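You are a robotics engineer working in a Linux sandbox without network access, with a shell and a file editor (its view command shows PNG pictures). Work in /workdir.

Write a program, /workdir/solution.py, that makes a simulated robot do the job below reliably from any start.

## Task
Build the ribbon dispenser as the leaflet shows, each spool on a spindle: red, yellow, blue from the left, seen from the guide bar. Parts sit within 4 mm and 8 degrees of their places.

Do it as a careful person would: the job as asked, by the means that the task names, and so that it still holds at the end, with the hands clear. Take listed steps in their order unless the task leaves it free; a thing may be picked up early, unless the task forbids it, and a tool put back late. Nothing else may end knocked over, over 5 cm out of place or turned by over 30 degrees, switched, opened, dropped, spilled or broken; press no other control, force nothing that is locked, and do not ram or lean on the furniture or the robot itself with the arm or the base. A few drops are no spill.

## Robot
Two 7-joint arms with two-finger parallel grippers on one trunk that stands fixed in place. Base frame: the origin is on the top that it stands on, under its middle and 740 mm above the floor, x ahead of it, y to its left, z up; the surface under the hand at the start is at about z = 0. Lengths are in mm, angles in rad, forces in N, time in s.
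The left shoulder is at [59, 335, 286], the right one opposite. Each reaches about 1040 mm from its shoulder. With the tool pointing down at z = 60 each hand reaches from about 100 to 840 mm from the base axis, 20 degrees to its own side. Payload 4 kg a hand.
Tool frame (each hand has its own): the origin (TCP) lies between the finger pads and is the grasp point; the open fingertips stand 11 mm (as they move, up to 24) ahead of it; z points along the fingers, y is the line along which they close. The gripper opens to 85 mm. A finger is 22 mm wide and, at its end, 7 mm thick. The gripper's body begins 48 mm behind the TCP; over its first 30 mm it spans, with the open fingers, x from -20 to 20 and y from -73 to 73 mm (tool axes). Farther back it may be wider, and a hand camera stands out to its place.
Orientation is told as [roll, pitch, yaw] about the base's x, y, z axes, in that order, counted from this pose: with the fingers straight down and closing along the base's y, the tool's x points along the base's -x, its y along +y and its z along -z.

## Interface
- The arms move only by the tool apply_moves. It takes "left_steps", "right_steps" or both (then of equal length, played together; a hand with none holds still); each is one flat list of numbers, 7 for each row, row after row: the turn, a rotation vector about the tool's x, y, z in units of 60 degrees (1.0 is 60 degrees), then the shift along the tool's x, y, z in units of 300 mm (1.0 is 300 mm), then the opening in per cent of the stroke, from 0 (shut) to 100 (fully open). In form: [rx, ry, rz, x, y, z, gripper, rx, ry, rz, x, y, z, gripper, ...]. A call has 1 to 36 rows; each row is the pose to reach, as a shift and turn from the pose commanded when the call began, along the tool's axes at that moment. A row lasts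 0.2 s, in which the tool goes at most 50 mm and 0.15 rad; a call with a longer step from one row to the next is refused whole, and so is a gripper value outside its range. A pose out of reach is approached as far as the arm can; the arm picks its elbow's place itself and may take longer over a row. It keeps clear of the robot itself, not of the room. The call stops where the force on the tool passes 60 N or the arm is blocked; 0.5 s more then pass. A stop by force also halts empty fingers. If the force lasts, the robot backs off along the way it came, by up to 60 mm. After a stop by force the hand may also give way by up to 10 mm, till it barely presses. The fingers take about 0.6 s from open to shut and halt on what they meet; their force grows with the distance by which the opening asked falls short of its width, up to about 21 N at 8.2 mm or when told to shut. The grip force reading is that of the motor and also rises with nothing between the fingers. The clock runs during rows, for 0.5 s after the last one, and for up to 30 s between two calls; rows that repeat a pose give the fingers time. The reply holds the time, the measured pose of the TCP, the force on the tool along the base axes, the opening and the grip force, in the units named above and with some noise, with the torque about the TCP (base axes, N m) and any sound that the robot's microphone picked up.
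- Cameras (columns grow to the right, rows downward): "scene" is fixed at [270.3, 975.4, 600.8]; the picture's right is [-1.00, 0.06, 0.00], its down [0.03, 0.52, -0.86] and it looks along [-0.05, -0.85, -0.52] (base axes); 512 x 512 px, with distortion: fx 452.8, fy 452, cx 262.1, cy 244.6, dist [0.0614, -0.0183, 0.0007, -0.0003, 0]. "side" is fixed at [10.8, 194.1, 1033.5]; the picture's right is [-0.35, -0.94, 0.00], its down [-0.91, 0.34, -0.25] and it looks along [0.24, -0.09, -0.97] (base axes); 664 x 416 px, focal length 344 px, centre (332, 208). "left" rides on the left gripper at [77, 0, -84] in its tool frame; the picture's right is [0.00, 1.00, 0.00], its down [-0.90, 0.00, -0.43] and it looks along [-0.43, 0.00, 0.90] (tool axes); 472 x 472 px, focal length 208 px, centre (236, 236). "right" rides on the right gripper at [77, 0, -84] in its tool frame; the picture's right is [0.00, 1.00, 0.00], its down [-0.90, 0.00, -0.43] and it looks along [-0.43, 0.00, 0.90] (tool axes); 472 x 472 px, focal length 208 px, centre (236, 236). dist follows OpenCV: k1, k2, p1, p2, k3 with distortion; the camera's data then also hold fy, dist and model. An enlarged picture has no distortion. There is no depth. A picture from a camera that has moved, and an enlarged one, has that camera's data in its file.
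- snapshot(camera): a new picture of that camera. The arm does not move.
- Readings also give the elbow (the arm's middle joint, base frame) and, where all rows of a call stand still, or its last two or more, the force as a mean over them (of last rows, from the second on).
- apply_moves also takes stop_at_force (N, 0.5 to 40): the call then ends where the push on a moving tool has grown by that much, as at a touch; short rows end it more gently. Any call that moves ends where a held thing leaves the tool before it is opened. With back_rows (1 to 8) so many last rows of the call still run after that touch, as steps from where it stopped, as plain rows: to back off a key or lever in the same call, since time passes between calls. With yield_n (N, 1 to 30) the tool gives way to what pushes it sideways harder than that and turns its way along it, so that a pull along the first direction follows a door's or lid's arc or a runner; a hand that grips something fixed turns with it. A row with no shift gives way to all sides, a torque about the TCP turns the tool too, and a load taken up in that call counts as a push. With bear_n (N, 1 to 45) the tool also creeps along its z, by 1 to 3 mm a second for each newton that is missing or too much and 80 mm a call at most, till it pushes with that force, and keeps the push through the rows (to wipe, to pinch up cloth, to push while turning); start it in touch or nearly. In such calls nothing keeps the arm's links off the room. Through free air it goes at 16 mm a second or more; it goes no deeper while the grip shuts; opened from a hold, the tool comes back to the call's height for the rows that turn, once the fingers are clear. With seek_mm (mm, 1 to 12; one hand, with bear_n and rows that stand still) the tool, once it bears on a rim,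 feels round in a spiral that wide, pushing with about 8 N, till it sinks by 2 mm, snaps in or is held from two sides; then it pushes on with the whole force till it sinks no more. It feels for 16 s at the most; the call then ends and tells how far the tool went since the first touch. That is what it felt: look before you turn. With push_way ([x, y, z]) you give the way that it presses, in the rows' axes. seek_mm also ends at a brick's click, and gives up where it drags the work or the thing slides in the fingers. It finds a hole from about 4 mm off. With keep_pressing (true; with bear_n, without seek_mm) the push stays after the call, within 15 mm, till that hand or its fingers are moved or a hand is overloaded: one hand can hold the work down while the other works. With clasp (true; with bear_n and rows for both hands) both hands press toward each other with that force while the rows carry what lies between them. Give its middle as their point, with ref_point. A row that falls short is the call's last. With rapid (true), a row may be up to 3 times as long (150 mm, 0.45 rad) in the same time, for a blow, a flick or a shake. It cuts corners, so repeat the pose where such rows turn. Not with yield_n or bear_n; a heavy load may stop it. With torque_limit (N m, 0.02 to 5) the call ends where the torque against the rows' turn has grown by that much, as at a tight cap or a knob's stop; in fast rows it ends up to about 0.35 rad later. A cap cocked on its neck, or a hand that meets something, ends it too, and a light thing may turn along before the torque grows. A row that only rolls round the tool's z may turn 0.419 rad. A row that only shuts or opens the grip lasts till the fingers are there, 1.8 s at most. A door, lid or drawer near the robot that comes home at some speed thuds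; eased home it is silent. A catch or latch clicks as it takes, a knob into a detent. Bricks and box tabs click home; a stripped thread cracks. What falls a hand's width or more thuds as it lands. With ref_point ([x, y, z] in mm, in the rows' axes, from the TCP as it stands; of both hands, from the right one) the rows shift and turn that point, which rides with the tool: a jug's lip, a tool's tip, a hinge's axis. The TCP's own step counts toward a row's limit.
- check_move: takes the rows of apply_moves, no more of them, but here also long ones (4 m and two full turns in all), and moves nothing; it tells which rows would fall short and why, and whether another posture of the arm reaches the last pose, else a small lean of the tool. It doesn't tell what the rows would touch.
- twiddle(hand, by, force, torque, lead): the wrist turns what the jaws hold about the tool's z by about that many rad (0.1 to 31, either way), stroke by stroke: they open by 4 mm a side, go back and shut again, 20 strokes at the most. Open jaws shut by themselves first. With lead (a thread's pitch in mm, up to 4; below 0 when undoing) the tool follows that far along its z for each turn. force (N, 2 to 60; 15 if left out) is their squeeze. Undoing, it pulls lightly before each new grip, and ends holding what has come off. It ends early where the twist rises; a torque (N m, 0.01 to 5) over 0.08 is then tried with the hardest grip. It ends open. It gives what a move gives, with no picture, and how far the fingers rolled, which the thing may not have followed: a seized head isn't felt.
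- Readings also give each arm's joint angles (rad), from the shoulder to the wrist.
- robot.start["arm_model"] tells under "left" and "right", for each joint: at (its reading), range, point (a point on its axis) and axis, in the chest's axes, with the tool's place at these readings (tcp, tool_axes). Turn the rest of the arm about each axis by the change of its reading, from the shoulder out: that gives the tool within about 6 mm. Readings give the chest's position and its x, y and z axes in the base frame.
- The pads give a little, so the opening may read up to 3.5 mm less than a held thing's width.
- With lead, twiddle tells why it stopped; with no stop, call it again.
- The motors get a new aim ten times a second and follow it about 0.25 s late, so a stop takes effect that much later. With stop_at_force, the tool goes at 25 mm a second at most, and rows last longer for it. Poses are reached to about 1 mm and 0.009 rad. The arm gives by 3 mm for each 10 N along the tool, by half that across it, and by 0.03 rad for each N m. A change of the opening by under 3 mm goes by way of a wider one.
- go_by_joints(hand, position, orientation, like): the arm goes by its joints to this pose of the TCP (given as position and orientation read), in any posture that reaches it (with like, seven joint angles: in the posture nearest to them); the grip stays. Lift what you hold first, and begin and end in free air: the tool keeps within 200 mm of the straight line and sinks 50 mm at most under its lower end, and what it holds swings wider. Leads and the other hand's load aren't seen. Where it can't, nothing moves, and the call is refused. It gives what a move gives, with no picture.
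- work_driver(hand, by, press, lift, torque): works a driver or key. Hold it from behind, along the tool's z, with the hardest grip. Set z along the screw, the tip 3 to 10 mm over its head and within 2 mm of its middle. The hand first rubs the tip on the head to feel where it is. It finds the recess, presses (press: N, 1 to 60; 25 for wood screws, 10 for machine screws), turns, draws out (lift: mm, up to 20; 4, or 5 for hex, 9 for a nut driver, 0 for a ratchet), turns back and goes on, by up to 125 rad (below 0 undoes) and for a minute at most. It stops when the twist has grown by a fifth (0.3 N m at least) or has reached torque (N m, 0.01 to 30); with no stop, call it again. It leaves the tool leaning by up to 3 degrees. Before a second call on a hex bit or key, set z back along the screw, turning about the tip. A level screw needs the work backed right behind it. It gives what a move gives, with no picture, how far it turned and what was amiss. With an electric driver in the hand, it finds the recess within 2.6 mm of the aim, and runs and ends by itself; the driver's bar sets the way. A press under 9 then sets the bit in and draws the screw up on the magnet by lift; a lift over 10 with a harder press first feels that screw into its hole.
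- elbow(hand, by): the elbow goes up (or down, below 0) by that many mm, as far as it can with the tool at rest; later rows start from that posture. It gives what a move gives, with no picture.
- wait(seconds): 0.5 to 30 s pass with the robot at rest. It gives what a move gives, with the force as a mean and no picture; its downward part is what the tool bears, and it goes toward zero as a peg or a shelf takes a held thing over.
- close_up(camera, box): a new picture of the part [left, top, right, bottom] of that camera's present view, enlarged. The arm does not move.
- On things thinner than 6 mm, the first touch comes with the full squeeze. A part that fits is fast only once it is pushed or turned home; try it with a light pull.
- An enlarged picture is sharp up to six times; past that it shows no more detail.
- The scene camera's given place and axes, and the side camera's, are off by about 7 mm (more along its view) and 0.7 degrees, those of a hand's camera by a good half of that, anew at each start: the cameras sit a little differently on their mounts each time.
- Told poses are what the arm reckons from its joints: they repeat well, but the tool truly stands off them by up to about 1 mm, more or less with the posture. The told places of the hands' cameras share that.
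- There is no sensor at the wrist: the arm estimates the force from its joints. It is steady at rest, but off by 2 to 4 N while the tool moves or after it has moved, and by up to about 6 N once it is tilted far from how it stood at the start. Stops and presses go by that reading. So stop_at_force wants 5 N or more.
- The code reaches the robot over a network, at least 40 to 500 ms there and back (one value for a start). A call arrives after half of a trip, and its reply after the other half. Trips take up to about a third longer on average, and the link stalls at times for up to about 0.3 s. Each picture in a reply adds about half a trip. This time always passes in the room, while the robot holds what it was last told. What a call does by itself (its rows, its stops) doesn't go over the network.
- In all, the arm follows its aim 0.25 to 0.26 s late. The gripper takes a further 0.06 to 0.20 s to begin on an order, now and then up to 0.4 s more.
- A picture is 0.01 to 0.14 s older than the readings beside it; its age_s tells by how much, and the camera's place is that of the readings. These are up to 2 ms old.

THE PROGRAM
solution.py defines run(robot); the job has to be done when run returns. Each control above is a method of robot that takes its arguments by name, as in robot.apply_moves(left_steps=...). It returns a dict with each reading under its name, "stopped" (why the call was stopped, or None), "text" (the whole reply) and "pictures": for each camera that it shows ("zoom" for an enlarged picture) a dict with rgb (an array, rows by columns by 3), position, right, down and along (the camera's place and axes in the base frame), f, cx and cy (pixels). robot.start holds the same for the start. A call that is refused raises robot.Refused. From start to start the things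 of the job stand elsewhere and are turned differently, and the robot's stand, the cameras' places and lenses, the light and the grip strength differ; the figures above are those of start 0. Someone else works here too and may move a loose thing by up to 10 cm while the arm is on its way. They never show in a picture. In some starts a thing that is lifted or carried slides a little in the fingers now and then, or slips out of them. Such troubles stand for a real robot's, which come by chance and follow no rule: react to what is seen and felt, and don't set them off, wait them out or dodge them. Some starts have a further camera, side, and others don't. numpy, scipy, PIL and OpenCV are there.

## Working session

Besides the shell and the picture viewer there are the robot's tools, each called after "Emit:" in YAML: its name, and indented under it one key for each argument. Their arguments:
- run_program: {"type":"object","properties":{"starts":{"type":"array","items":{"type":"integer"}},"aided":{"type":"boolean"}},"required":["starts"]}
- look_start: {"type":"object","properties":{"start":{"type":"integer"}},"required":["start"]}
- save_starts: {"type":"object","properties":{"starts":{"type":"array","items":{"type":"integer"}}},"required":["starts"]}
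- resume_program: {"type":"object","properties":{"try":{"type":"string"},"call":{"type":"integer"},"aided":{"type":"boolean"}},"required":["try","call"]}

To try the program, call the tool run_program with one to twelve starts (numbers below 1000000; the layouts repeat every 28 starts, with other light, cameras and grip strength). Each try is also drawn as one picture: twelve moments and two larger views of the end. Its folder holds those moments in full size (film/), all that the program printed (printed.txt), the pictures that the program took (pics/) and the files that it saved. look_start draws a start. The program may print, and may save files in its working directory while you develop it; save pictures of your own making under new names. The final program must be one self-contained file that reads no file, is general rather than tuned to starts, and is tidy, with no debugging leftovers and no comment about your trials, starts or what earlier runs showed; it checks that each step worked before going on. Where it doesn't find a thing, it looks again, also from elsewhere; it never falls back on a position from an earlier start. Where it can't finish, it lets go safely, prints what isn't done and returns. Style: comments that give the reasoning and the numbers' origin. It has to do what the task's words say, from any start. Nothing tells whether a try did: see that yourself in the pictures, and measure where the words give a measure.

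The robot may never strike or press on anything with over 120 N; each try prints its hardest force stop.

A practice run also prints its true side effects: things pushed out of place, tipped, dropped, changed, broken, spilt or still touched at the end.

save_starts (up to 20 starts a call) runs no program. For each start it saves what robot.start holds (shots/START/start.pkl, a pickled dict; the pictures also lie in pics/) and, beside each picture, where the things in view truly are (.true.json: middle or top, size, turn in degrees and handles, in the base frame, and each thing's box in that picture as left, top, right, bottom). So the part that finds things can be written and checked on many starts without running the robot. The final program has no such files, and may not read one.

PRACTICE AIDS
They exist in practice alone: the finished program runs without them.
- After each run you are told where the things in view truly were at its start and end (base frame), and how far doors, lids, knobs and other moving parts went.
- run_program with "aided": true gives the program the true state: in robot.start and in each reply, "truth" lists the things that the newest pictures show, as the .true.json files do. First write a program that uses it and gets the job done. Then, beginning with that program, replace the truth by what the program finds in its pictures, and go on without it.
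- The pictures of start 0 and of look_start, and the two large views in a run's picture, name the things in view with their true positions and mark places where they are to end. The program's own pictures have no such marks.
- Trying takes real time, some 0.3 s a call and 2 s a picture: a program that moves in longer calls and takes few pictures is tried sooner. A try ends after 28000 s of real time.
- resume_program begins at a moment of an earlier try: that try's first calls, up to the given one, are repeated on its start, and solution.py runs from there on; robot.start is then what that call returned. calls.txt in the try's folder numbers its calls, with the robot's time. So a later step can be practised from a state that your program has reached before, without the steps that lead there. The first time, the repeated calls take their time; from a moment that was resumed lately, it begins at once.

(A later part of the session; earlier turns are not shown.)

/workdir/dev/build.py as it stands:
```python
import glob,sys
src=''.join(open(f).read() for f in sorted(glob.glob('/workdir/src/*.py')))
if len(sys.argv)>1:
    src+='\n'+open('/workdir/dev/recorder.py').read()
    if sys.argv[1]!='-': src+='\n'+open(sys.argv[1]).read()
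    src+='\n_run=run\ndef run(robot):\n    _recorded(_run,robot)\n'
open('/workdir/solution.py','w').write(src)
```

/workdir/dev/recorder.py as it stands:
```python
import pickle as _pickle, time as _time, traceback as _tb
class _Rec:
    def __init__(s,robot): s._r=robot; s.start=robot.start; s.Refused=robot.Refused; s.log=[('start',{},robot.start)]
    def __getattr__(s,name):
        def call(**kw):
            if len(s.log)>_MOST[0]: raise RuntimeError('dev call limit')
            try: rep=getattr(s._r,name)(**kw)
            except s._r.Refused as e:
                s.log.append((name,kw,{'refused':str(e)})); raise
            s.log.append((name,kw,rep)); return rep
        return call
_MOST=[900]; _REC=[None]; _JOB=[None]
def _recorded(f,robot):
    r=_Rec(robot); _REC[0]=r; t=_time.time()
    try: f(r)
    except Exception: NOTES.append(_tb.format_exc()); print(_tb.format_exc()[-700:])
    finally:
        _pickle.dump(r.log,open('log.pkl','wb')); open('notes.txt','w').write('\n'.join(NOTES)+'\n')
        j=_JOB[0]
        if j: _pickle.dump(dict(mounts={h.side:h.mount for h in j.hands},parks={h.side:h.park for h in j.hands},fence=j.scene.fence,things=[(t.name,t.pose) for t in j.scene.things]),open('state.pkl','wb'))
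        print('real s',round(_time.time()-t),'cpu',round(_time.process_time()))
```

```bash
cd /workdir; sleep 100; sed 's/  */ /g; s/\[ /[/g' /tmp/b_m.txt | cut -c1-170 | tail -n +8; python3 dev/build.py dev/chaos.py; python3 -c "import solution"
```

```text
017_start5 361 False True was [0. 0. 0. 0. 0. 0.] | measure blue spool 1. 30 [-0.61 -1.36 -0.27 -0.5 0.22 -1.56]
017_start5 404 True True was [0.16 0.58 -0.23 0.18 -0.08 0.18] | measure blue spool 1. 61 [-0.26 -0.43 -0.83 -0.64 0.28 1.02]
017_start5 407 False True was [0. 0. 0. 0. 0. 0.] | measure blue spool 1. 54 [-0.1 -0.2 0.12 -1.38 0.61 -2.69]
017_start5 462 False True was [0. 0. 0. 0. 0. 0.] | measure blue spool 1. 34 [0.25 0.61 -0.03 0.24 -0.11 -0.59]
017_start5 486 False True was [0. 0. 0. 0. 0. 0.] | measure blue spool 1. 36 [0.25 0.47 -0.21 0.23 -0.1 0.42]
017_start5 535 False True was [0. 0. 0. 0. 0. 0.] | measure spindle 0.84 220 [0.57 -0.62 0.24 0.97 -0.15 -2.25]
017_start5 90 cases 26 s
018_start15 71 cases 22 s
018_start16 64 cases 21 s
018_start30 75 cases 24 s
018_start32 369 True True was [-0.05 -0.65 -0.22 0.06 -0.85 -2.64] | measure bar 0.98 416 [0.08 0.13 0.47 -0.89 0.25 -2.62]
018_start32 74 cases 25 s
```

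Emit:
run_program:
  starts: [19,21,22,23,24,26]

```text
start 19: the program ran to its end; ended at 1100 s after 501 calls; force stops 0; side effects: none; picture: runs/019_start19/film.png
truly, at the start (base frame, mm): dispenser base middle [194.0, 113.0, 11.0], turned 158.0 degrees; dispenser cheek middle [221.0, -30.0, 37.0], turned -87.0 degrees; dispenser cheek middle [282.0, -91.0, 37.0], turned 74.0 degrees; dispenser cheek middle [165.0, -96.0, 37.0], turned -67.0 degrees; dispenser cheek middle [164.0, -196.0, 37.0], turned -58.0 degrees; spool spindle middle [349.0, 34.0, 20.0], turned 162.0 degrees; red ribbon spool middle [259.0, 263.0, 38.0], turned 175.0 degrees; spool spindle middle [390.0, 21.0, 20.0], turned -16.0 degrees; yellow ribbon spool middle [347.0, 256.0, 38.0], turned 175.0 degrees; spool spindle middle [435.0, 7.0, 20.0], turned 164.0 degrees; blue ribbon spool middle [171.0, 270.0, 38.0], turned 175.0 degrees; guide bar middle [413.0, 265.0, 10.0], turned 92.0 degrees; spindle rest middle [391.0, 21.0, 10.0], turned -107.0 degrees; leaflet middle [612.0, 94.0, 133.0], turned -91.0 degrees; ribbon carton middle [660.0, 600.0, 40.0], turned -87.0 degrees; spool rest middle [257.0, 263.0, 8.0], turned -95.0 degrees
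truly, at the end (base frame, mm): dispenser base middle [194.0, 113.0, 11.0], turned 158.0 degrees; dispenser cheek middle [127.0, 140.0, 47.0], turned -22.0 degrees; dispenser cheek middle [260.0, 85.0, 47.0], turned -22.0 degrees; dispenser cheek middle [171.0, 122.0, 47.0], turned -22.0 degrees; dispenser cheek middle [216.0, 104.0, 47.0], turned -23.0 degrees; spool spindle middle [199.0, 124.0, 68.0], turned -112.0 degrees; red ribbon spool middle [154.0, 142.0, 67.0], turned -112.0 degrees; spool spindle middle [154.0, 142.0, 68.0], turned -112.0 degrees; yellow ribbon spool middle [198.0, 124.0, 67.0], turned 68.0 degrees; spool spindle middle [243.0, 106.0, 68.0], turned 67.0 degrees; blue ribbon spool middle [243.0, 105.0, 67.0], turned 67.0 degrees; guide bar middle [181.0, 84.0, 52.0], turned -22.0 degrees; spool rest middle [257.0, 263.0, 8.0], turned -95.0 degrees; spindle rest middle [390.0, 21.0, 10.0], turned -108.0 degrees; leaflet middle [612.0, 94.0, 133.0], turned -91.0 degrees
Trouble: the cheek has slid in the fingers.
Trouble: the right arm on its way: the cheek has left the fingers.
Trouble: the cheek has slid in the fingers.
Trouble: coming down: the spindle has left the fingers.
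Trouble: coming down: the spindle has left the fingers.
Trouble: the right arm on its way: the spindle has left the fingers.
The dispenser is built.
real s 934 cpu 95

start 21: the program ran to its end; ended at 1612 s after 642 calls; force stops 0; side effects: none; picture: runs/019_start21/film.png
truly, at the start (base frame, mm): dispenser base middle [205.0, 171.0, 11.0], turned 89.0 degrees; dispenser cheek middle [325.0, 134.0, 37.0], turned -114.0 degrees; dispenser cheek middle [150.0, 4.0, 37.0], turned 110.0 degrees; dispenser cheek middle [226.0, -96.0, 37.0], turned -76.0 degrees; dispenser cheek middle [247.0, -146.0, 37.0], turned -76.0 degrees; spool spindle middle [306.0, -8.0, 20.0], turned -149.0 degrees; red ribbon spool middle [299.0, 459.0, 38.0], turned 161.0 degrees; spool spindle middle [344.0, 15.0, 20.0], turned 33.0 degrees; yellow ribbon spool middle [383.0, 431.0, 38.0], turned 161.0 degrees; spool spindle middle [383.0, 39.0, 20.0], turned -148.0 degrees; blue ribbon spool middle [216.0, 488.0, 38.0], turned 161.0 degrees; guide bar middle [354.0, 328.0, 10.0], turned -157.0 degrees; leaflet middle [568.0, 304.0, 133.0], turned -90.0 degrees; spool rest middle [297.0, 460.0, 8.0], turned -109.0 degrees; spindle rest middle [344.0, 16.0, 10.0], turned -59.0 degrees; ribbon carton middle [610.0, 650.0, 40.0], turned -87.0 degrees
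truly, at the end (base frame, mm): dispenser base middle [205.0, 170.0, 11.0], turned 90.0 degrees; dispenser cheek middle [204.0, 146.0, 47.0], turned 89.0 degrees; dispenser cheek middle [366.0, -4.0, 21.0], turned 114.0 degrees; dispenser cheek middle [205.0, 194.0, 47.0], turned 90.0 degrees; dispenser cheek middle [204.0, 98.0, 47.0], turned 89.0 degrees; spool spindle middle [306.0, -8.0, 20.0], turned -149.0 degrees; red ribbon spool middle [299.0, 459.0, 38.0], turned 161.0 degrees; spool spindle middle [333.0, 35.0, 16.0], turned -80.0 degrees; yellow ribbon spool middle [383.0, 431.0, 38.0], turned 161.0 degrees; spool spindle middle [383.0, 40.0, 20.0], turned -148.0 degrees; blue ribbon spool middle [216.0, 488.0, 38.0], turned 161.0 degrees; guide bar middle [354.0, 328.0, 10.0], turned -157.0 degrees; spool rest middle [297.0, 460.0, 8.0], turned -109.0 degrees
Trouble: coming down: the cheek has left the fingers.
Trouble: drawing back: the cheek has left the fingers.
Trouble: coming down: the cheek has left the fingers.
Trouble: drawing back: the cheek has left the fingers.
Trouble: the cheek has slid in the fingers.
Trouble: drawing back: the cheek has left the fingers.
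Trouble: the right arm on its way: the cheek has left the fingers.
Trouble: drawing back: the cheek has left the fingers.
Trouble: the cheek has slid in the fingers.
Trouble: the cheek has slid in the fingers.
Trouble: the cheek does not sit in the fingers as it should.
Trouble: the cheek does not sit in the fingers as it should.
Trouble: no clear way for the left hand.
Trouble: no clear way for the left hand.
Trouble: no clear way for the left hand.
Trouble: no clear way for the left hand.
Trouble: no clear way for the left hand.
Trouble: no clear way for the left hand.
Trouble: no clear way for the left hand.
Trouble: the left arm on its way: the cheek has left the fingers.
Not finished, as the cheek is nowhere to be seen; not in place: 1 of the cheeks, the red spool, the yellow spool, the blue spool, the bar.
real s 1398 cpu 300

start 22: the program ran to its end; ended at 1268 s after 595 calls; force stops 0; side effects: none; picture: runs/019_start22/film.png
truly, at the start (base frame, mm): dispenser base middle [414.0, 57.0, 11.0], turned 16.0 degrees; dispenser cheek middle [160.0, 82.0, 37.0], turned -177.0 degrees; dispenser cheek middle [227.0, 102.0, 37.0], turned -4.0 degrees; dispenser cheek middle [130.0, 186.0, 37.0], turned 145.0 degrees; dispenser cheek middle [41.0, 118.0, 37.0], turned 156.0 degrees; spool spindle middle [263.0, -14.0, 20.0], turned 85.0 degrees; red ribbon spool middle [603.0, -8.0, 38.0], turned 91.0 degrees; spool spindle middle [260.0, -58.0, 20.0], turned -94.0 degrees; yellow ribbon spool middle [605.0, -96.0, 38.0], turned 91.0 degrees; spool spindle middle [256.0, -104.0, 20.0], turned 86.0 degrees; blue ribbon spool middle [601.0, 80.0, 38.0], turned 91.0 degrees; guide bar middle [458.0, -117.0, 10.0], turned -171.0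 degrees; leaflet middle [400.0, -302.0, 133.0], turned -171.0 degrees; spindle rest middle [260.0, -58.0, 10.0], turned 175.0 degrees; spool rest middle [603.0, -5.0, 8.0], turned -179.0 degrees
truly, at the end (base frame, mm): dispenser base middle [414.0, 57.0, 11.0], turned 16.0 degrees; dispenser cheek middle [391.0, 50.0, 47.0], turned 16.0 degrees; dispenser cheek middle [345.0, 37.0, 47.0], turned 16.0 degrees; dispenser cheek middle [437.0, 64.0, 47.0], turned 16.0 degrees; dispenser cheek middle [483.0, 77.0, 47.0], turned 16.0 degrees; spool spindle middle [364.0, 56.0, 68.0], turned 106.0 degrees; red ribbon spool middle [365.0, 56.0, 67.0], turned 106.0 degrees; spool spindle middle [457.0, 82.0, 68.0], turned 106.0 degrees; yellow ribbon spool middle [410.0, 68.0, 67.0], turned -74.0 degrees; spool spindle middle [410.0, 69.0, 68.0], turned 106.0 degrees; blue ribbon spool middle [457.0, 82.0, 67.0], turned -74.0 degrees; guide bar middle [422.0, 28.0, 52.0], turned 16.0 degrees; spindle rest middle [259.0, -59.0, 10.0], turned 175.0 degrees; spool rest middle [603.0, -6.0, 8.0], turned -179.0 degrees; leaflet middle [400.0, -302.0, 133.0], turned -171.0 degrees
Trouble: coming down: the spindle has left the fingers.
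Trouble: coming down: the spindle has left the fingers.
Trouble: the right arm on its way: the spindle has left the fingers.
Trouble: the right arm on its way: the red spool has left the fingers.
Trouble: the spindle has shifted in the red spool.
Trouble: the red spool has slid in the fingers.
Trouble: the spindle is not where it should be.
Trouble: the left arm on its way: the spindle has left the fingers.
The dispenser is built.
real s 1039 cpu 127

start 23: the program ran to its end; ended at 2601 s after 899 calls; force stops 0; side effects: none; picture: runs/019_start23/film.png
truly, at the start (base frame, mm): dispenser base middle [305.0, 221.0, 11.0], turned 47.0 degrees; dispenser cheek middle [191.0, 130.0, 37.0], turned -159.0 degrees; dispenser cheek middle [39.0, 129.0, 37.0], turned 42.0 degrees; dispenser cheek middle [115.0, -45.0, 37.0], turned -161.0 degrees; dispenser cheek middle [70.0, -99.0, 37.0], turned -101.0 degrees; spool spindle middle [228.0, 7.0, 20.0], turned 123.0 degrees; red ribbon spool middle [397.0, 392.0, 38.0], turned 152.0 degrees; spool spindle middle [252.0, -30.0, 20.0], turned -56.0 degrees; yellow ribbon spool middle [475.0, 350.0, 38.0], turned 152.0 degrees; spool spindle middle [277.0, -68.0, 20.0], turned 124.0 degrees; blue ribbon spool middle [320.0, 433.0, 38.0], turned 152.0 degrees; guide bar middle [468.0, 186.0, 10.0], turned 47.0 degrees; leaflet middle [561.0, -40.0, 133.0], turned -130.0 degrees; spindle rest middle [252.0, -30.0, 10.0], turned -147.0 degrees; spool rest middle [395.0, 393.0, 8.0], turned -118.0 degrees
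truly, at the end (base frame, mm): dispenser base middle [305.0, 221.0, 11.0], turned 47.0 degrees; dispenser cheek middle [354.0, 274.0, 47.0], turned -133.0 degrees; dispenser cheek middle [321.0, 239.0, 47.0], turned -133.0 degrees; dispenser cheek middle [289.0, 203.0, 47.0], turned -132.0 degrees; dispenser cheek middle [256.0, 168.0, 47.0], turned -133.0 degrees; spool spindle middle [396.0, 393.0, 37.0], turned 152.0 degrees; red ribbon spool middle [396.0, 393.0, 37.0], turned 152.0 degrees; spool spindle middle [404.0, 307.0, 6.0], turned 142.0 degrees; yellow ribbon spool middle [475.0, 350.0, 38.0], turned 152.0 degrees; spool spindle middle [331.0, 0.0, 6.0], turned -90.0 degrees; blue ribbon spool middle [319.0, 433.0, 38.0], turned 152.0 degrees; guide bar middle [468.0, 186.0, 10.0], turned 47.0 degrees; spool rest middle [395.0, 393.0, 8.0], turned -118.0 degrees
Trouble: the cheek has slid in the fingers.
Trouble: coming down: the red spool has left the fingers.
Trouble: the spindle has shifted in the red spool.
Trouble: lining up: the red spool has left the fingers.
Trouble: the spindle is not where it should be.
Trouble: coming down: the red spool has left the fingers.
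Trouble: the spindle has shifted in the red spool.
Trouble: lining up: the red spool has left the fingers.
Trouble: the left arm on its way: the red spool has left the fingers.
Trouble: the spindle does not go into the red spool.
Trouble: the spindle does not go into the red spool.
Trouble: the spindle does not go into the red spool.
Not finished, as too much went wrong; not in place: the red spool, the yellow spool, the blue spool, the bar.
real s 2696 cpu 931

start 24: the program ran to its end; ended at 940 s after 376 calls; force stops 0; side effects: none; picture: runs/019_start24/film.png
truly, at the start (base frame, mm): dispenser base middle [218.0, 96.0, 11.0], turned 89.0 degrees; dispenser cheek middle [140.0, -133.0, 37.0], turned -71.0 degrees; dispenser cheek middle [251.0, -98.0, 37.0], turned 74.0 degrees; dispenser cheek middle [372.0, -273.0, 37.0], turned -104.0 degrees; dispenser cheek middle [121.0, -210.0, 37.0], turned -51.0 degrees; spool spindle middle [352.0, -212.0, 20.0], turned -153.0 degrees; red ribbon spool middle [344.0, 315.0, 38.0], turned -174.0 degrees; spool spindle middle [391.0, -192.0, 20.0], turned 29.0 degrees; yellow ribbon spool middle [432.0, 325.0, 38.0], turned -174.0 degrees; spool spindle middle [432.0, -171.0, 20.0], turned -152.0 degrees; blue ribbon spool middle [257.0, 306.0, 38.0], turned -174.0 degrees; guide bar middle [396.0, 157.0, 10.0], turned 2.0 degrees; spindle rest middle [391.0, -192.0, 10.0], turned -63.0 degrees; spool rest middle [342.0, 315.0, 8.0], turned -84.0 degrees; leaflet middle [611.0, 53.0, 133.0], turned -92.0 degrees; bow carton middle [660.0, -380.0, 55.0], turned -98.0 degrees
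truly, at the end (base frame, mm): dispenser base middle [219.0, 97.0, 11.0], turned 90.0 degrees; dispenser cheek middle [219.0, 121.0, 47.0], turned 90.0 degrees; dispenser cheek middle [220.0, 169.0, 47.0], turned 90.0 degrees; dispenser cheek middle [219.0, 23.0, 47.0], turned 90.0 degrees; dispenser cheek middle [219.0, 75.0, 47.0], turned 90.0 degrees; spool spindle middle [352.0, -212.0, 20.0], turned -153.0 degrees; red ribbon spool middle [206.0, 53.0, 83.0], turned -127.0 degrees; spool spindle middle [391.0, -192.0, 20.0], turned 28.0 degrees; yellow ribbon spool middle [432.0, 325.0, 38.0], turned -174.0 degrees; spool spindle middle [206.0, 53.0, 82.0], turned -170.0 degrees; blue ribbon spool middle [257.0, 306.0, 38.0], turned -174.0 degrees; guide bar middle [396.0, 157.0, 10.0], turned 2.0 degrees; bow carton middle [660.0, -380.0, 55.0], turned -98.0 degrees; spindle rest middle [391.0, -192.0, 10.0], turned -62.0 degrees
Trouble: coming down: the cheek has left the fingers.
Trouble: coming down: the red spool has left the fingers.
Not finished, as the red spool is nowhere to be seen; not in place: the red spool, the yellow spool, the blue spool, the bar.
real s 917 cpu 192

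start 26: the program ran to its end; ended at 1394 s after 607 calls; force stops 0; side effects: none; picture: runs/019_start26/film.png
truly, at the start (base frame, mm): dispenser base middle [260.0, 236.0, 11.0], turned 143.0 degrees; dispenser cheek middle [154.0, 170.0, 37.0], turned -140.0 degrees; dispenser cheek middle [135.0, 78.0, 37.0], turned 72.0 degrees; dispenser cheek middle [60.0, 144.0, 37.0], turned -173.0 degrees; dispenser cheek middle [85.0, -128.0, 37.0], turned -101.0 degrees; spool spindle middle [294.0, 6.0, 20.0], turned 152.0 degrees; red ribbon spool middle [457.0, 426.0, 38.0], turned 144.0 degrees; spool spindle middle [332.0, -14.0, 20.0], turned -27.0 degrees; yellow ribbon spool middle [529.0, 374.0, 38.0], turned 144.0 degrees; spool spindle middle [373.0, -36.0, 20.0], turned 153.0 degrees; blue ribbon spool middle [386.0, 477.0, 38.0], turned 144.0 degrees; guide bar middle [389.0, 82.0, 10.0], turned -78.0 degrees; leaflet middle [518.0, -86.0, 133.0], turned -134.0 degrees; spindle rest middle [333.0, -15.0, 10.0], turned -118.0 degrees; spool rest middle [456.0, 427.0, 8.0], turned -126.0 degrees
truly, at the end (base frame, mm): dispenser base middle [260.0, 236.0, 11.0], turned 143.0 degrees; dispenser cheek middle [279.0, 221.0, 47.0], turned -37.0 degrees; dispenser cheek middle [202.0, 279.0, 47.0], turned -37.0 degrees; dispenser cheek middle [241.0, 251.0, 47.0], turned -37.0 degrees; dispenser cheek middle [317.0, 192.0, 47.0], turned -37.0 degrees; spool spindle middle [334.0, 74.0, 6.0], turned 143.0 degrees; red ribbon spool middle [229.0, 274.0, 67.0], turned -127.0 degrees; spool spindle middle [268.0, 246.0, 68.0], turned -127.0 degrees; yellow ribbon spool middle [267.0, 246.0, 67.0], turned -127.0 degrees;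 spool spindle middle [228.0, 275.0, 68.0], turned -127.0 degrees; blue ribbon spool middle [386.0, 477.0, 38.0], turned 144.0 degrees; guide bar middle [389.0, 82.0, 10.0], turned -78.0 degrees; spool rest middle [456.0, 427.0, 8.0], turned -126.0 degrees
Trouble: the right arm on its way: the cheek has left the fingers.
Trouble: the right arm on its way: the cheek has left the fingers.
Trouble: the cheek has slid in the fingers.
Trouble: the cheek has slid in the fingers.
Trouble: the spindle does not go into the red spool.
Trouble: the left arm on its way: the spindle has left the fingers.
Not finished, as the spindle is nowhere to be seen; not in place: the blue spool, the bar.
real s 1190 cpu 169
```

```bash
cd /workdir; wc -l src/*.py; ls runs | tail -20; cat dev/chaos.py; cat dev/build.py
```

```text
    11 src/05_dev.py
    84 src/10_geom.py
   346 src/20_shapes.py
   247 src/30_view.py
   183 src/35_find.py
   118 src/40_arm.py
   180 src/50_hand.py
   196 src/55_scene.py
   242 src/58_grasp.py
   367 src/60_work.py
   538 src/70_job.py
  2512 total
017_start2
017_start20
017_start25
017_start4
017_start5
018_start10
018_start15
018_start16
018_start18
018_start30
018_start32
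018_start48
018_start8
018_start9
019_start19
019_start21
019_start22
019_start23
019_start24
019_start26
# practice only: open the fingers at random moments to get fallen parts
import time as _t, pickle as _p
_rng=np.random.default_rng(int(_t.time()*1000)%2**31); _SNAP=[]; _DROPS=[0]
P_DROP,MOST_DROPS=0.45,6
_follow,_swing,_take,_verify=Hand.follow,Hand.swing,Handler.take,Workplace.verify
Hand.doom=None
def _chaos(hand):
    if hand.load is None or hand.doom is None: return None
    hand.doom-=1
    if hand.doom>=0: return None
    hand.doom=None; _DROPS[0]+=1
    a=hand.aim; held=hand.held()[0]; low=apply(held.pose,held.shape.corners)[:,2].min()
    tw=np.r_[_rng.normal(0,8,2),15,_rng.uniform(-0.2,0.2,3)]*(low>100 and np.hypot(*a[:2,3])>200)
    note('CHAOS',held.name,held.middle,tw)
    _follow(hand,[nudged(a,tw*k/3) for k in (1,2,3)])
    _follow(hand,[nudged(a,tw*k/3) for k in (3,2,1,0,0)],hand.width+10)
    return _follow(hand,[a]*3,0)
def _f(hand,poses,opening=None,**o): return _chaos(hand) or _follow(hand,poses,opening,**o)
def _s(hand,posture): return _chaos(hand) or _swing(hand,posture)
def _tk(self,plan):
    plan.hand.doom=int(_rng.integers(1,5)) if _rng.random()<P_DROP and _DROPS[0]<MOST_DROPS else None
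    return _take(self,plan)
def _v(self,thing,pose):
    before=[(t.name,t.pose,t.shape.pieces if t.name=='base' else None) for t in self.scene.things]
    r=_verify(self,thing,pose)
    _SNAP.append(dict(index=len(_REC[0].log),things=before,name=thing.name,pose=pose,ok=r,after=thing.pose)); _p.dump(_SNAP,open('snaps.pkl','wb'))
    return r
Hand.follow,Hand.swing,Handler.take,Workplace.verify=_f,_s,_tk,_v
_MOST[0]=1300
import glob,sys
src=''.join(open(f).read() for f in sorted(glob.glob('/workdir/src/*.py')))
if len(sys.argv)>1:
    src+='\n'+open('/workdir/dev/recorder.py').read()
    if sys.argv[1]!='-': src+='\n'+open(sys.argv[1]).read()
    src+='\n_run=run\ndef run(robot):\n    _recorded(_run,robot)\n'
open('/workdir/solution.py','w').write(src)
```

```bash
cd /workdir; cat src/60_work.py
```

```text
# ----------------------------------------------------------------------------------------------
# Getting about, and knowing where things are.
# ----------------------------------------------------------------------------------------------

WRIST_TURNS = (-2.1, 0.0, 2.1)      # three views all round, clear of the last joint's ends
LOOKOUTS = [np.array([x, y, 0.0]) for x in (150, 480) for y in (-480, -160, 160, 480)]
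ON_TABLE = (4, 4, 0.3, 0.002, 0.002, 0.06)      # doubts about a thing that stands on the table
ANYHOW = (5, 5, 3, 0.1, 0.1, 0.15)
GOOD_SUPPORT = 0.65     # a right fit has 0.8 or more, a wrong one seldom over 0.55

# What is on the table at the start: name, shape, how many, and the height of its origin.
STOCK = [*((f"{colour} spool", shape, 1, SPOOL_SEAT_Z) for colour, shape in SPOOLS.items()),
         ("spool rest", SPOOL_REST, 1, 0), ("spindle rest", SPINDLE_REST, 1, 0),
         ("bar", BAR, 1, 10), ("cheek", CHEEK, 4, 0)]
REST_SEATS = {SPOOL_REST: [shift(0, y, SPOOL_SEAT_Z) for y in SPOOL_SEATS],
              SPINDLE_REST: [shift(0, y, SPINDLE_SEAT_Z) for y in SPINDLE_SEATS]}


def carries(carrier, part):
    """Whether the part is a spindle in this spool, or lies on this base or rest."""
    x, y, z = apply(inverse(carrier.pose), part.middle)
    if carrier.shape in SPOOLS.values():
        return part.shape is SPINDLE and abs(x) < 25 and np.hypot(y, z) < 4
    half = carrier.shape.corners.max(0)
    return carrier.shape.core in CARRIERS and part.shape in STANCES and abs(x) < half[0] and abs(y) < half[1]


class Workplace:
    def __init__(self, robot):
        self.hands = left, right = Hand(robot, "left"), Hand(robot, "right")
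        left.other, right.other = right, left
        self.scene, self.views, self.base = Scene(), [], None
        self.first_views = []       # from the survey: they tell where the table is bare
        self.missing = []           # things that have to be looked for, with their last poses
        _JOB[0] = self  #dev

    def named(self, name):
        return [thing for thing in self.scene.things if thing.name == name]

    def others(self, *things):
        return [other for other in self.scene.things if other not in things]

    def holder(self):
        return next((hand for hand in self.hands if hand.load is not None), None)

    def put_in(self, thing):
        self.scene.things += thing.family()

    def take_out(self, thing):
        self.scene.things = self.others(*thing.family())
        for other in self.scene.things + [hand.load for hand in self.hands if hand.load is not None]:
            other.riders = [rider for rider in other.riders if rider is not thing]

    def sort_riders(self):
        """A spindle rides with its spool rather than with what the spool lies on."""
        free = list(self.scene.things)
        for carrier in sorted(self.scene.things, key=lambda thing: thing.shape.radius):
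            carrier.riders = [part for part in free if carries(carrier, part)]
            free = [part for part in free if part not in carrier.riders]

    def lose(self, thing):
        """Strike the thing off the scene. Returns the Trouble to raise."""
        self.take_out(thing)
        self.missing.append(thing)
        return Trouble(f"the {thing.name} is not where it should be")

    # ---- moving ----

    def step(self, hand, goal, what, **options):
        if why := hand.move(goal, **options):
            raise Trouble(f"{what}: {why}")

    def swing(self, hand, posture):
        why = hand.swing(posture)
        note("leg", hand.side, posture, np.abs(hand.posture - posture).max(), why)
        if why:
            raise Trouble(f"the {hand.side} arm on its way: {why}")

    def withdraw(self, hand):
        while hand.way_out:
            self.step(hand, hand.way_out[-1], "drawing back", step=20)
            hand.way_out.pop()

    def travel(self, hand, posture):
        for leg in self.scene.route(hand, posture):
            self.swing(hand, leg)

    def go(self, hand, posture):
        """Only one hand works at a time; the other waits high beside its column."""
        other = hand.other
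        if not other.parked():
            self.travel(other, np.r_[other.park[:6], other.posture[6].clip(-2.1, 2.1)])
        self.travel(hand, posture)

    def choose_parks(self):
        """Each hand waits 650 mm up, over the other's wrist, and to its own side if no wall is there."""
        for hand in self.hands:
            outward = np.sign(hand.arm.shoulder[1]) * hand.arm.signs[0]
            for degrees in (45, 25, 0, 70, -20, -40):
                hand.park = np.array([outward * degrees * DEG, -0.1, 0, 0.82, 0, 1.95, 0])
                sweep = np.array([np.r_[hand.park[:6], wrist] for wrist in np.linspace(-2.1, 2.1, 7)])
                if self.scene.room(hand, sweep, outline(STROKE), 20, np.zeros(7)) > 0:
                    break
            note("park", hand.side, degrees)

    # ---- looking ----

    def look_round(self, hand, close=None):
        """Take whole views with the wrist turned all round. Returns enlarged ones of `close`."""
        if hand.load is None and hand.opening < STROKE:
            hand.grip(STROKE)
        enlarged, posture = [], hand.posture
        for wrist in WRIST_TURNS[::-1 if posture[6] > 0 else 1]:
            if abs(wrist - hand.posture[6]) > 0.2:
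                self.swing(hand, np.r_[posture[:6], wrist])
            self.views.append(hand.look())
            if close is not None:
                enlarged.append(hand.look(close.bounds(15)))
        return enlarged

    def viewpoint(self, hand, point, height):
        """The posture nearest over the point in which the hand can look round, or None."""
        offsets = np.mgrid[-400:401:40, -400:401:40].reshape(2, -1).T
        for offset in sorted(offsets, key=np.linalg.norm):
            away = point[:2] + offset - hand.arm.shoulder[:2]
            if NEAREST < np.linalg.norm(away) < FARTHEST:
                posture = hand.hanging_posture(np.linalg.norm(away), height, np.arctan2(away[1], away[0]))
                sweep = np.array([np.r_[posture[:6], wrist] for wrist in np.linspace(-2.1, 2.1, 9)])
                if hand.arm.within(posture) and self.scene.room(
                        hand, sweep, outline(STROKE, hand.load), 25, hand.other.park) > 10:
                    return np.r_[posture[:6], np.copysign(2.1, hand.posture[6])]
        return None

    def look_down_on(self, point, height=260, close=None, hands=None):
        """Look round over the point with the hand that gets nearest; a load is never parked."""
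        options = []
        for hand in hands or ([self.holder()] if self.holder() else self.hands):
            posture = self.viewpoint(hand, point, max(height, self.scene.clutter + 65))
            if posture is not None:
                miss = np.linalg.norm((hand.arm.tools(posture[None])[0, :3, 3] - point)[:2])
                options.append((miss + 40 * hand.parked(), hand, posture))
        for _, hand, posture in sorted(options, key=lambda option: option[0]):
            try:
                self.go(hand, posture)
                return self.look_round(hand, close)
            except Trouble:     # other places will do as well
                if hand.dropped():
                    raise
        return []

    def lookouts(self, near):
        """Yields at once, and then after each further look from a place ever farther from `near`."""
        for point in [None, *sorted(LOOKOUTS, key=lambda point: np.linalg.norm(point - near))]:
            if point is not None:
                self.look_down_on(point)
            if self.views:
                yield

    def add(self, name, shape, height=0, least_support=0.72):
        """Find one more thing of this shape that stands as it does at the start."""
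        for _ in self.lookouts(MIDDLE):
            for fit in find(shape, [shift(z=height)], self.views, self.scene.things):
                if fit.support > least_support:
                    note("find", name, np.r_[fit.pose[:3, 3], heading(fit.pose) / DEG], sorted([f[:3] for f in FINDS], key=lambda f: -f[0] - f[1])[:3]); FINDS.clear()  #dev
                    self.scene.things.append(Thing(name, shape, fit.pose))
                    return self.scene.things[-1]
            note("nofind", name, sorted([f[:3] for f in FINDS], key=lambda f: -f[0] - f[1])[:3]); FINDS.clear()  #dev
        raise Hopeless(f"the {name} is nowhere to be seen")

    def survey(self):
        # Nothing is known yet, so the hands first only rise over the leaflet's height and turn.
        for hand in self.hands:
            self.step(hand, shift(z=max(0.0, 330 - hand.aim[2, 3])) @ hand.aim, "rising")
            self.look_round(hand)
        self.scene.fence_in(self.views, self.hands)
        self.choose_parks()
        # Till the cameras are calibrated their pictures disagree by some mm, so less support will do.
        leaflet = self.add("leaflet", LEAFLET, 0, 0.45)
        self.scene.clutter = CLUTTER_HEIGHT
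        self.scene.fence_in(self.views, self.hands)
        self.base = self.add("base", BASE, 0, 0.55)
        for hand in self.hands:
            enlarged = self.look_down_on(self.base.middle, 220, self.base, [hand])
            whole = [view for view in self.views if view.hand is hand]
            hand.calibrate(whole, self.base, 14)
            hand.calibrate(whole + enlarged, self.base, 2)      # these need a close first guess
        for view in self.views:
            view.camera = view.tool @ view.hand.mount
        self.take_out(leaflet)
        fits = find(LEAFLET, [np.eye(4)], self.views, self.scene.things, [leaflet.pose])
        leaflet.pose = max(fits, key=lambda fit: fit.support).pose if fits else leaflet.pose
        note("leaflet", np.r_[leaflet.pose[:3, 3], heading(leaflet.pose) / DEG], sorted([f[:3] for f in FINDS], key=lambda f: -f[1])[:3]); FINDS.clear()  #dev
        self.put_in(leaflet)
        for name, shape, count, height in STOCK:
            for _ in range(count):
                self.add(name, shape, height)
        # The spindles are too small to find from afar; each is seen from close before it is taken.
        for seat in REST_SEATS[SPINDLE_REST]:
            self.put_in(Thing("spindle", SPINDLE, self.named("spindle rest")[0].pose @ seat))
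        self.scene.fence_in(self.views, self.hands)
        self.first_views = list(self.views)

    def bare(self, points):
        """Whether the survey saw the table at all these points: gift boxes stand about too."""
        seen = np.zeros(len(points), bool)
        for view in self.first_views:
            pixels, shown = view.open_at(points)
            columns, rows = pixels[shown].round().astype(int).T
            seen[shown] |= hue_names(view)[rows, columns] == "table"
        return seen.all()

    # ---- finding again what has fallen or was moved ----

    def rest_seats(self, thing):
        """The free seats on the rest that is made for this thing."""
        rest = SPINDLE_REST if thing.shape is SPINDLE else SPOOL_REST if thing.shape in ROUND else None
        return [other.pose @ seat for other in self.scene.things if other.shape is rest
                for seat in REST_SEATS[rest] if all(
                    np.linalg.norm((other.pose @ seat)[:3, 3] - part.middle) > 20 for part in other.riders)]

    def hiding_places(self, thing):
        """Poses, off the bare table, in which the thing may well be found."""
        return self.rest_seats(thing) + [thing.pose]

    def fit_anyhow(self, shape, point, enlarged):
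        """The best fit of a part that leans or lies on something near the point, in the last views."""
        whole, things = self.views[-len(WRIST_TURNS):], self.scene.things
        fits = [fit_edges(shape, pose, whole, ANYHOW, things) for pose in leaning_poses(shape, point, whole, things)]
        fits = [fit_edges(shape, fit.pose, enlarged, ANYHOW, things, np.diag([2, 2, 4, 0, 0, 0])[:3])
                for fit in sorted(fits, key=lambda fit: -fit.support)[:8]]
        note("anyhow", np.array([fit.support for fit in fits]), fits[0].count)
        return max(fits, key=lambda fit: fit.support if self.has_room(shape, fit.pose) else 0)

    def has_room(self, shape, pose):
        """Whether a part could be there. Only a spindle can be inside something: its spool."""
        points = apply(pose, shape.filling)
        solid = [thing for thing in self.scene.things
                 if not (thing.shape in ROUND and carries(thing, Thing("part", shape, pose)))]
        depths = [thing.distance(points, 1) for thing in solid]
        return points[:, 2].min() > -2 and all(depth.min() > -3 and np.mean(depth < 0) < 0.25 for depth in depths)

    def verify(self, thing, pose):
        """Look at the pose from close, from three sides. If the thing is there, it is put there."""
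        shape = thing.shape
        enlarged = self.look_down_on(apply(pose, shape.middle), 220, Thing(thing.name, shape, pose))
        fit = fit_edges(shape, pose, enlarged, ON_TABLE, self.scene.things,
                        slide_twists(6, min(0.2, 6 / shape.radius)))
        note("verify", thing.name, round(fit.support, 2), fit.count, fit.pose[:3, 3], twist_between(pose, fit.pose) * (1, 1, 1, 1e3, 1e3, 1e3))
        if shape in STANCES and enlarged and fit.support < 0.85:
            free = self.fit_anyhow(shape, apply(pose, shape.middle), enlarged)
            note("verify free", round(free.support, 2), free.count, free.pose[:3, 3], free.pose[2, :3])
            fit = free if free.support > fit.support + 0.04 else fit
        if fit.support < GOOD_SUPPORT or fit.count < 60 or (shape in STANCES and not self.has_room(shape, fit.pose)):
            return False
        if shape not in STANCES and fit.pose[:3, 0] @ thing.pose[:3, 0] < 0:
            return self.verify(thing, fit.pose @ turn(z=np.pi))     # the same, but for what it carries
        thing.move_to(fit.pose)
        return True

    def locate(self, thing):
        """Look for the thing, first near its last place. Returns whether it was found."""
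        tried, stances = [], STANCES.get(thing.shape, [np.eye(4)])
        for _ in self.lookouts(thing.middle):
            fits = find(thing.shape, stances, self.views, self.scene.things,
                        self.hiding_places(thing), self.scene.fence)
            note("locate", thing.name, [(f[:3], f[3][:3, 3].round().tolist()) for f in sorted(FINDS, key=lambda f: -f[0] - f[1])[:4]]); FINDS.clear()  #dev
            for _, pose in distinct(thing.shape, [(fit, fit.pose) for fit in fits], 8, 4) + [(None, thing.pose)]:
                if not any(looks_alike(thing.shape, pose, before, 8) for before in tried):
                    tried.append(pose)
                    if self.verify(thing, pose):
                        return True
        return False

    def review(self, near):
        """What stood near this point and no longer shows there is missing too."""
        for thing in sorted(self.scene.things, key=lambda thing: -thing.shape.radius):
            if thing in self.scene.things and thing.shape not in (LEAFLET, SPINDLE) and (
                    np.linalg.norm((thing.middle - near)[:2]) < 250):
                fit = fit_edges(thing.shape, thing.pose, self.views, ON_TABLE, self.others(thing),
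                                slide_twists(3, 3 / thing.shape.radius))
                note("review", thing.name, round(fit.support, 2), fit.count)
                if fit.count > 50 and fit.support < 0.55:
                    self.lose(thing)

    def look_again(self, near):
        self.views = []
        self.look_down_on(near)
        self.review(near)
        while self.missing:
            thing = max(self.missing, key=lambda thing: thing.shape.radius)
            if not self.locate(thing) and thing.shape not in REST_SEATS:
                raise Hopeless(f"the {thing.name} is nowhere to be seen")
            self.missing.remove(thing)
            self.put_in(thing)

    # ---- measuring from close ----

    def measure(self, hand, thing, doubt=ON_TABLE, reach=5.0, view=None):
        """Fit the thing to a close picture. Returns whether it is there."""
        view = view or hand.look(thing.bounds(reach))
        fit = fit_closely(thing.shape, thing.pose, [view], doubt, self.others(thing),
                          slide_twists(reach, min(0.15, reach / thing.shape.radius)))
        note("measure", thing.name, round(fit.support, 2), fit.count, twist_between(thing.pose, fit.pose) * (1, 1, 1, 1e3, 1e3, 1e3))
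        if fit.support < GOOD_SUPPORT or fit.count < 25:
            return False
        thing.move_to(fit.pose)
        return True

    def sight(self, hand, thing, doubt=ON_TABLE):
        """Measure the thing, which must be about where the plan took it to be."""
        before = thing.pose
        if not self.measure(hand, thing, doubt):
            raise self.lose(thing)
        if apart(before, thing.pose)[0] > 6:
            raise Trouble(f"the {thing.name} has moved")

    def measure_load(self, hand, known):
        """Fit the load to a picture. It may have slid or turned between the pads, but not across them.

        It counts as unmoved unless the picture speaks against that: a half hidden load would fit
        many poses. Returns whether it was recognised.
        """
        held = hand.held()[0]
        x, y, z = hand.pose[:3, :3].T
        pivot = apply(hand.pose, (0, 0, tip_ahead(hand.width) - 10))
        lever = held.pose[:3, 3] - pivot
        along_x, along_y, along_z = (np.r_[axis, 0, 0, 0] for axis in (x, y, z))
        about_x, about_y, about_z = (np.r_[np.cross(axis, lever), axis] for axis in (x, y, z))
        doubt = np.array([3 * along_x, 0.7 * along_y, 3 * along_z, 0.01 * about_x, 0.08 * about_y, 0.01 * about_z])

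        def best_of(poses, reach):
            views, things = [hand.look(held.bounds(reach), at_load=True)], self.scene.things
            search = [5 * along_x, 5 * along_z, 0.14 * about_y, along_y]
            unmoved = fit_edges(held.shape, held.pose, views, doubt * (0.05 if known else 0.3), things)
            fits = [fit_edges(held.shape, pose, views, doubt, things, search) for pose in poses]
            moved = fit_closely(held.shape, max(fits, key=merit).pose, views, doubt, things, None)
            note("load free", held.name, round(unmoved.support, 2), round(moved.support, 2), moved.count, twist_between(hand.load.pose, inverse(hand.pose) @ moved.pose) * (1, 1, 1, 1e3, 1e3, 1e3))
            return unmoved if merit(unmoved) > merit(moved) - 0.07 else moved

        fit = best_of([held.pose], 5)
        if fit.support < 0.78:      # it has slid far: downward, and swinging about the pads
            swung = [shift(*pivot) @ turn(*angle * y) @ shift(*-pivot) @ held.pose for angle in (0, 0.25, -0.25, 0.5, -0.5)]
            fit = best_of([shift(z=-sunk) @ pose for pose in swung for sunk in (0, 8, 16, 24)], 25)
        note("load", held.name, round(fit.support, 2), fit.count, twist_between(hand.load.pose, inverse(hand.pose) @ fit.pose) * (1, 1, 1, 1e3, 1e3, 1e3))
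        if fit.support < GOOD_SUPPORT or fit.count < 25:
            return False
        hand.load.move_to(inverse(hand.pose) @ fit.pose)
        return True

    def stick_out(self, hand, spool):
        """How far along the spool's axis its spindle is off the middle, as seen from one end."""
        pose = shift(z=-BORE_PLAY) @ spool.pose
        x, y, z = pose[:3, :3].T
        doubt = np.array([np.r_[2 * x, 0, 0, 0], np.r_[0.3 * y, 0, 0, 0], np.r_[0.3 * z, 0, 0, 0],
                          *(np.r_[0, 0, 0, 0.005 * axis] for axis in (x, y, z))])
        end = np.sign((inverse(pose) @ hand.pose @ hand.mount)[0, 3])
        view = hand.look(Thing("spindle", SPINDLE, pose @ shift(14 * end)).bounds(10), at_load=True)
        others = [thing for thing in self.scene.things if thing.shape is not SPINDLE] + [spool]
        # Which of its edges are hidden in the bore depends on the answer, so it takes many starts.
        fits = [fit_edges(SPINDLE, pose @ shift(start * end), [view], doubt, others, doubt[:1])
                for start in range(-3, 22, 3)]
        fit = max(fits, key=merit)
        note("stick", round(fit.support, 2), fit.count, (inverse(spool.pose) @ fit.pose)[0, 3], [round(float(f.support), 2) for f in fits])
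        if fit.support < 0.72 or fit.count < 25:
            return -9 * end     # sunk in at this end, it may stick out at the hidden one
        return (inverse(spool.pose) @ fit.pose)[0, 3]
```

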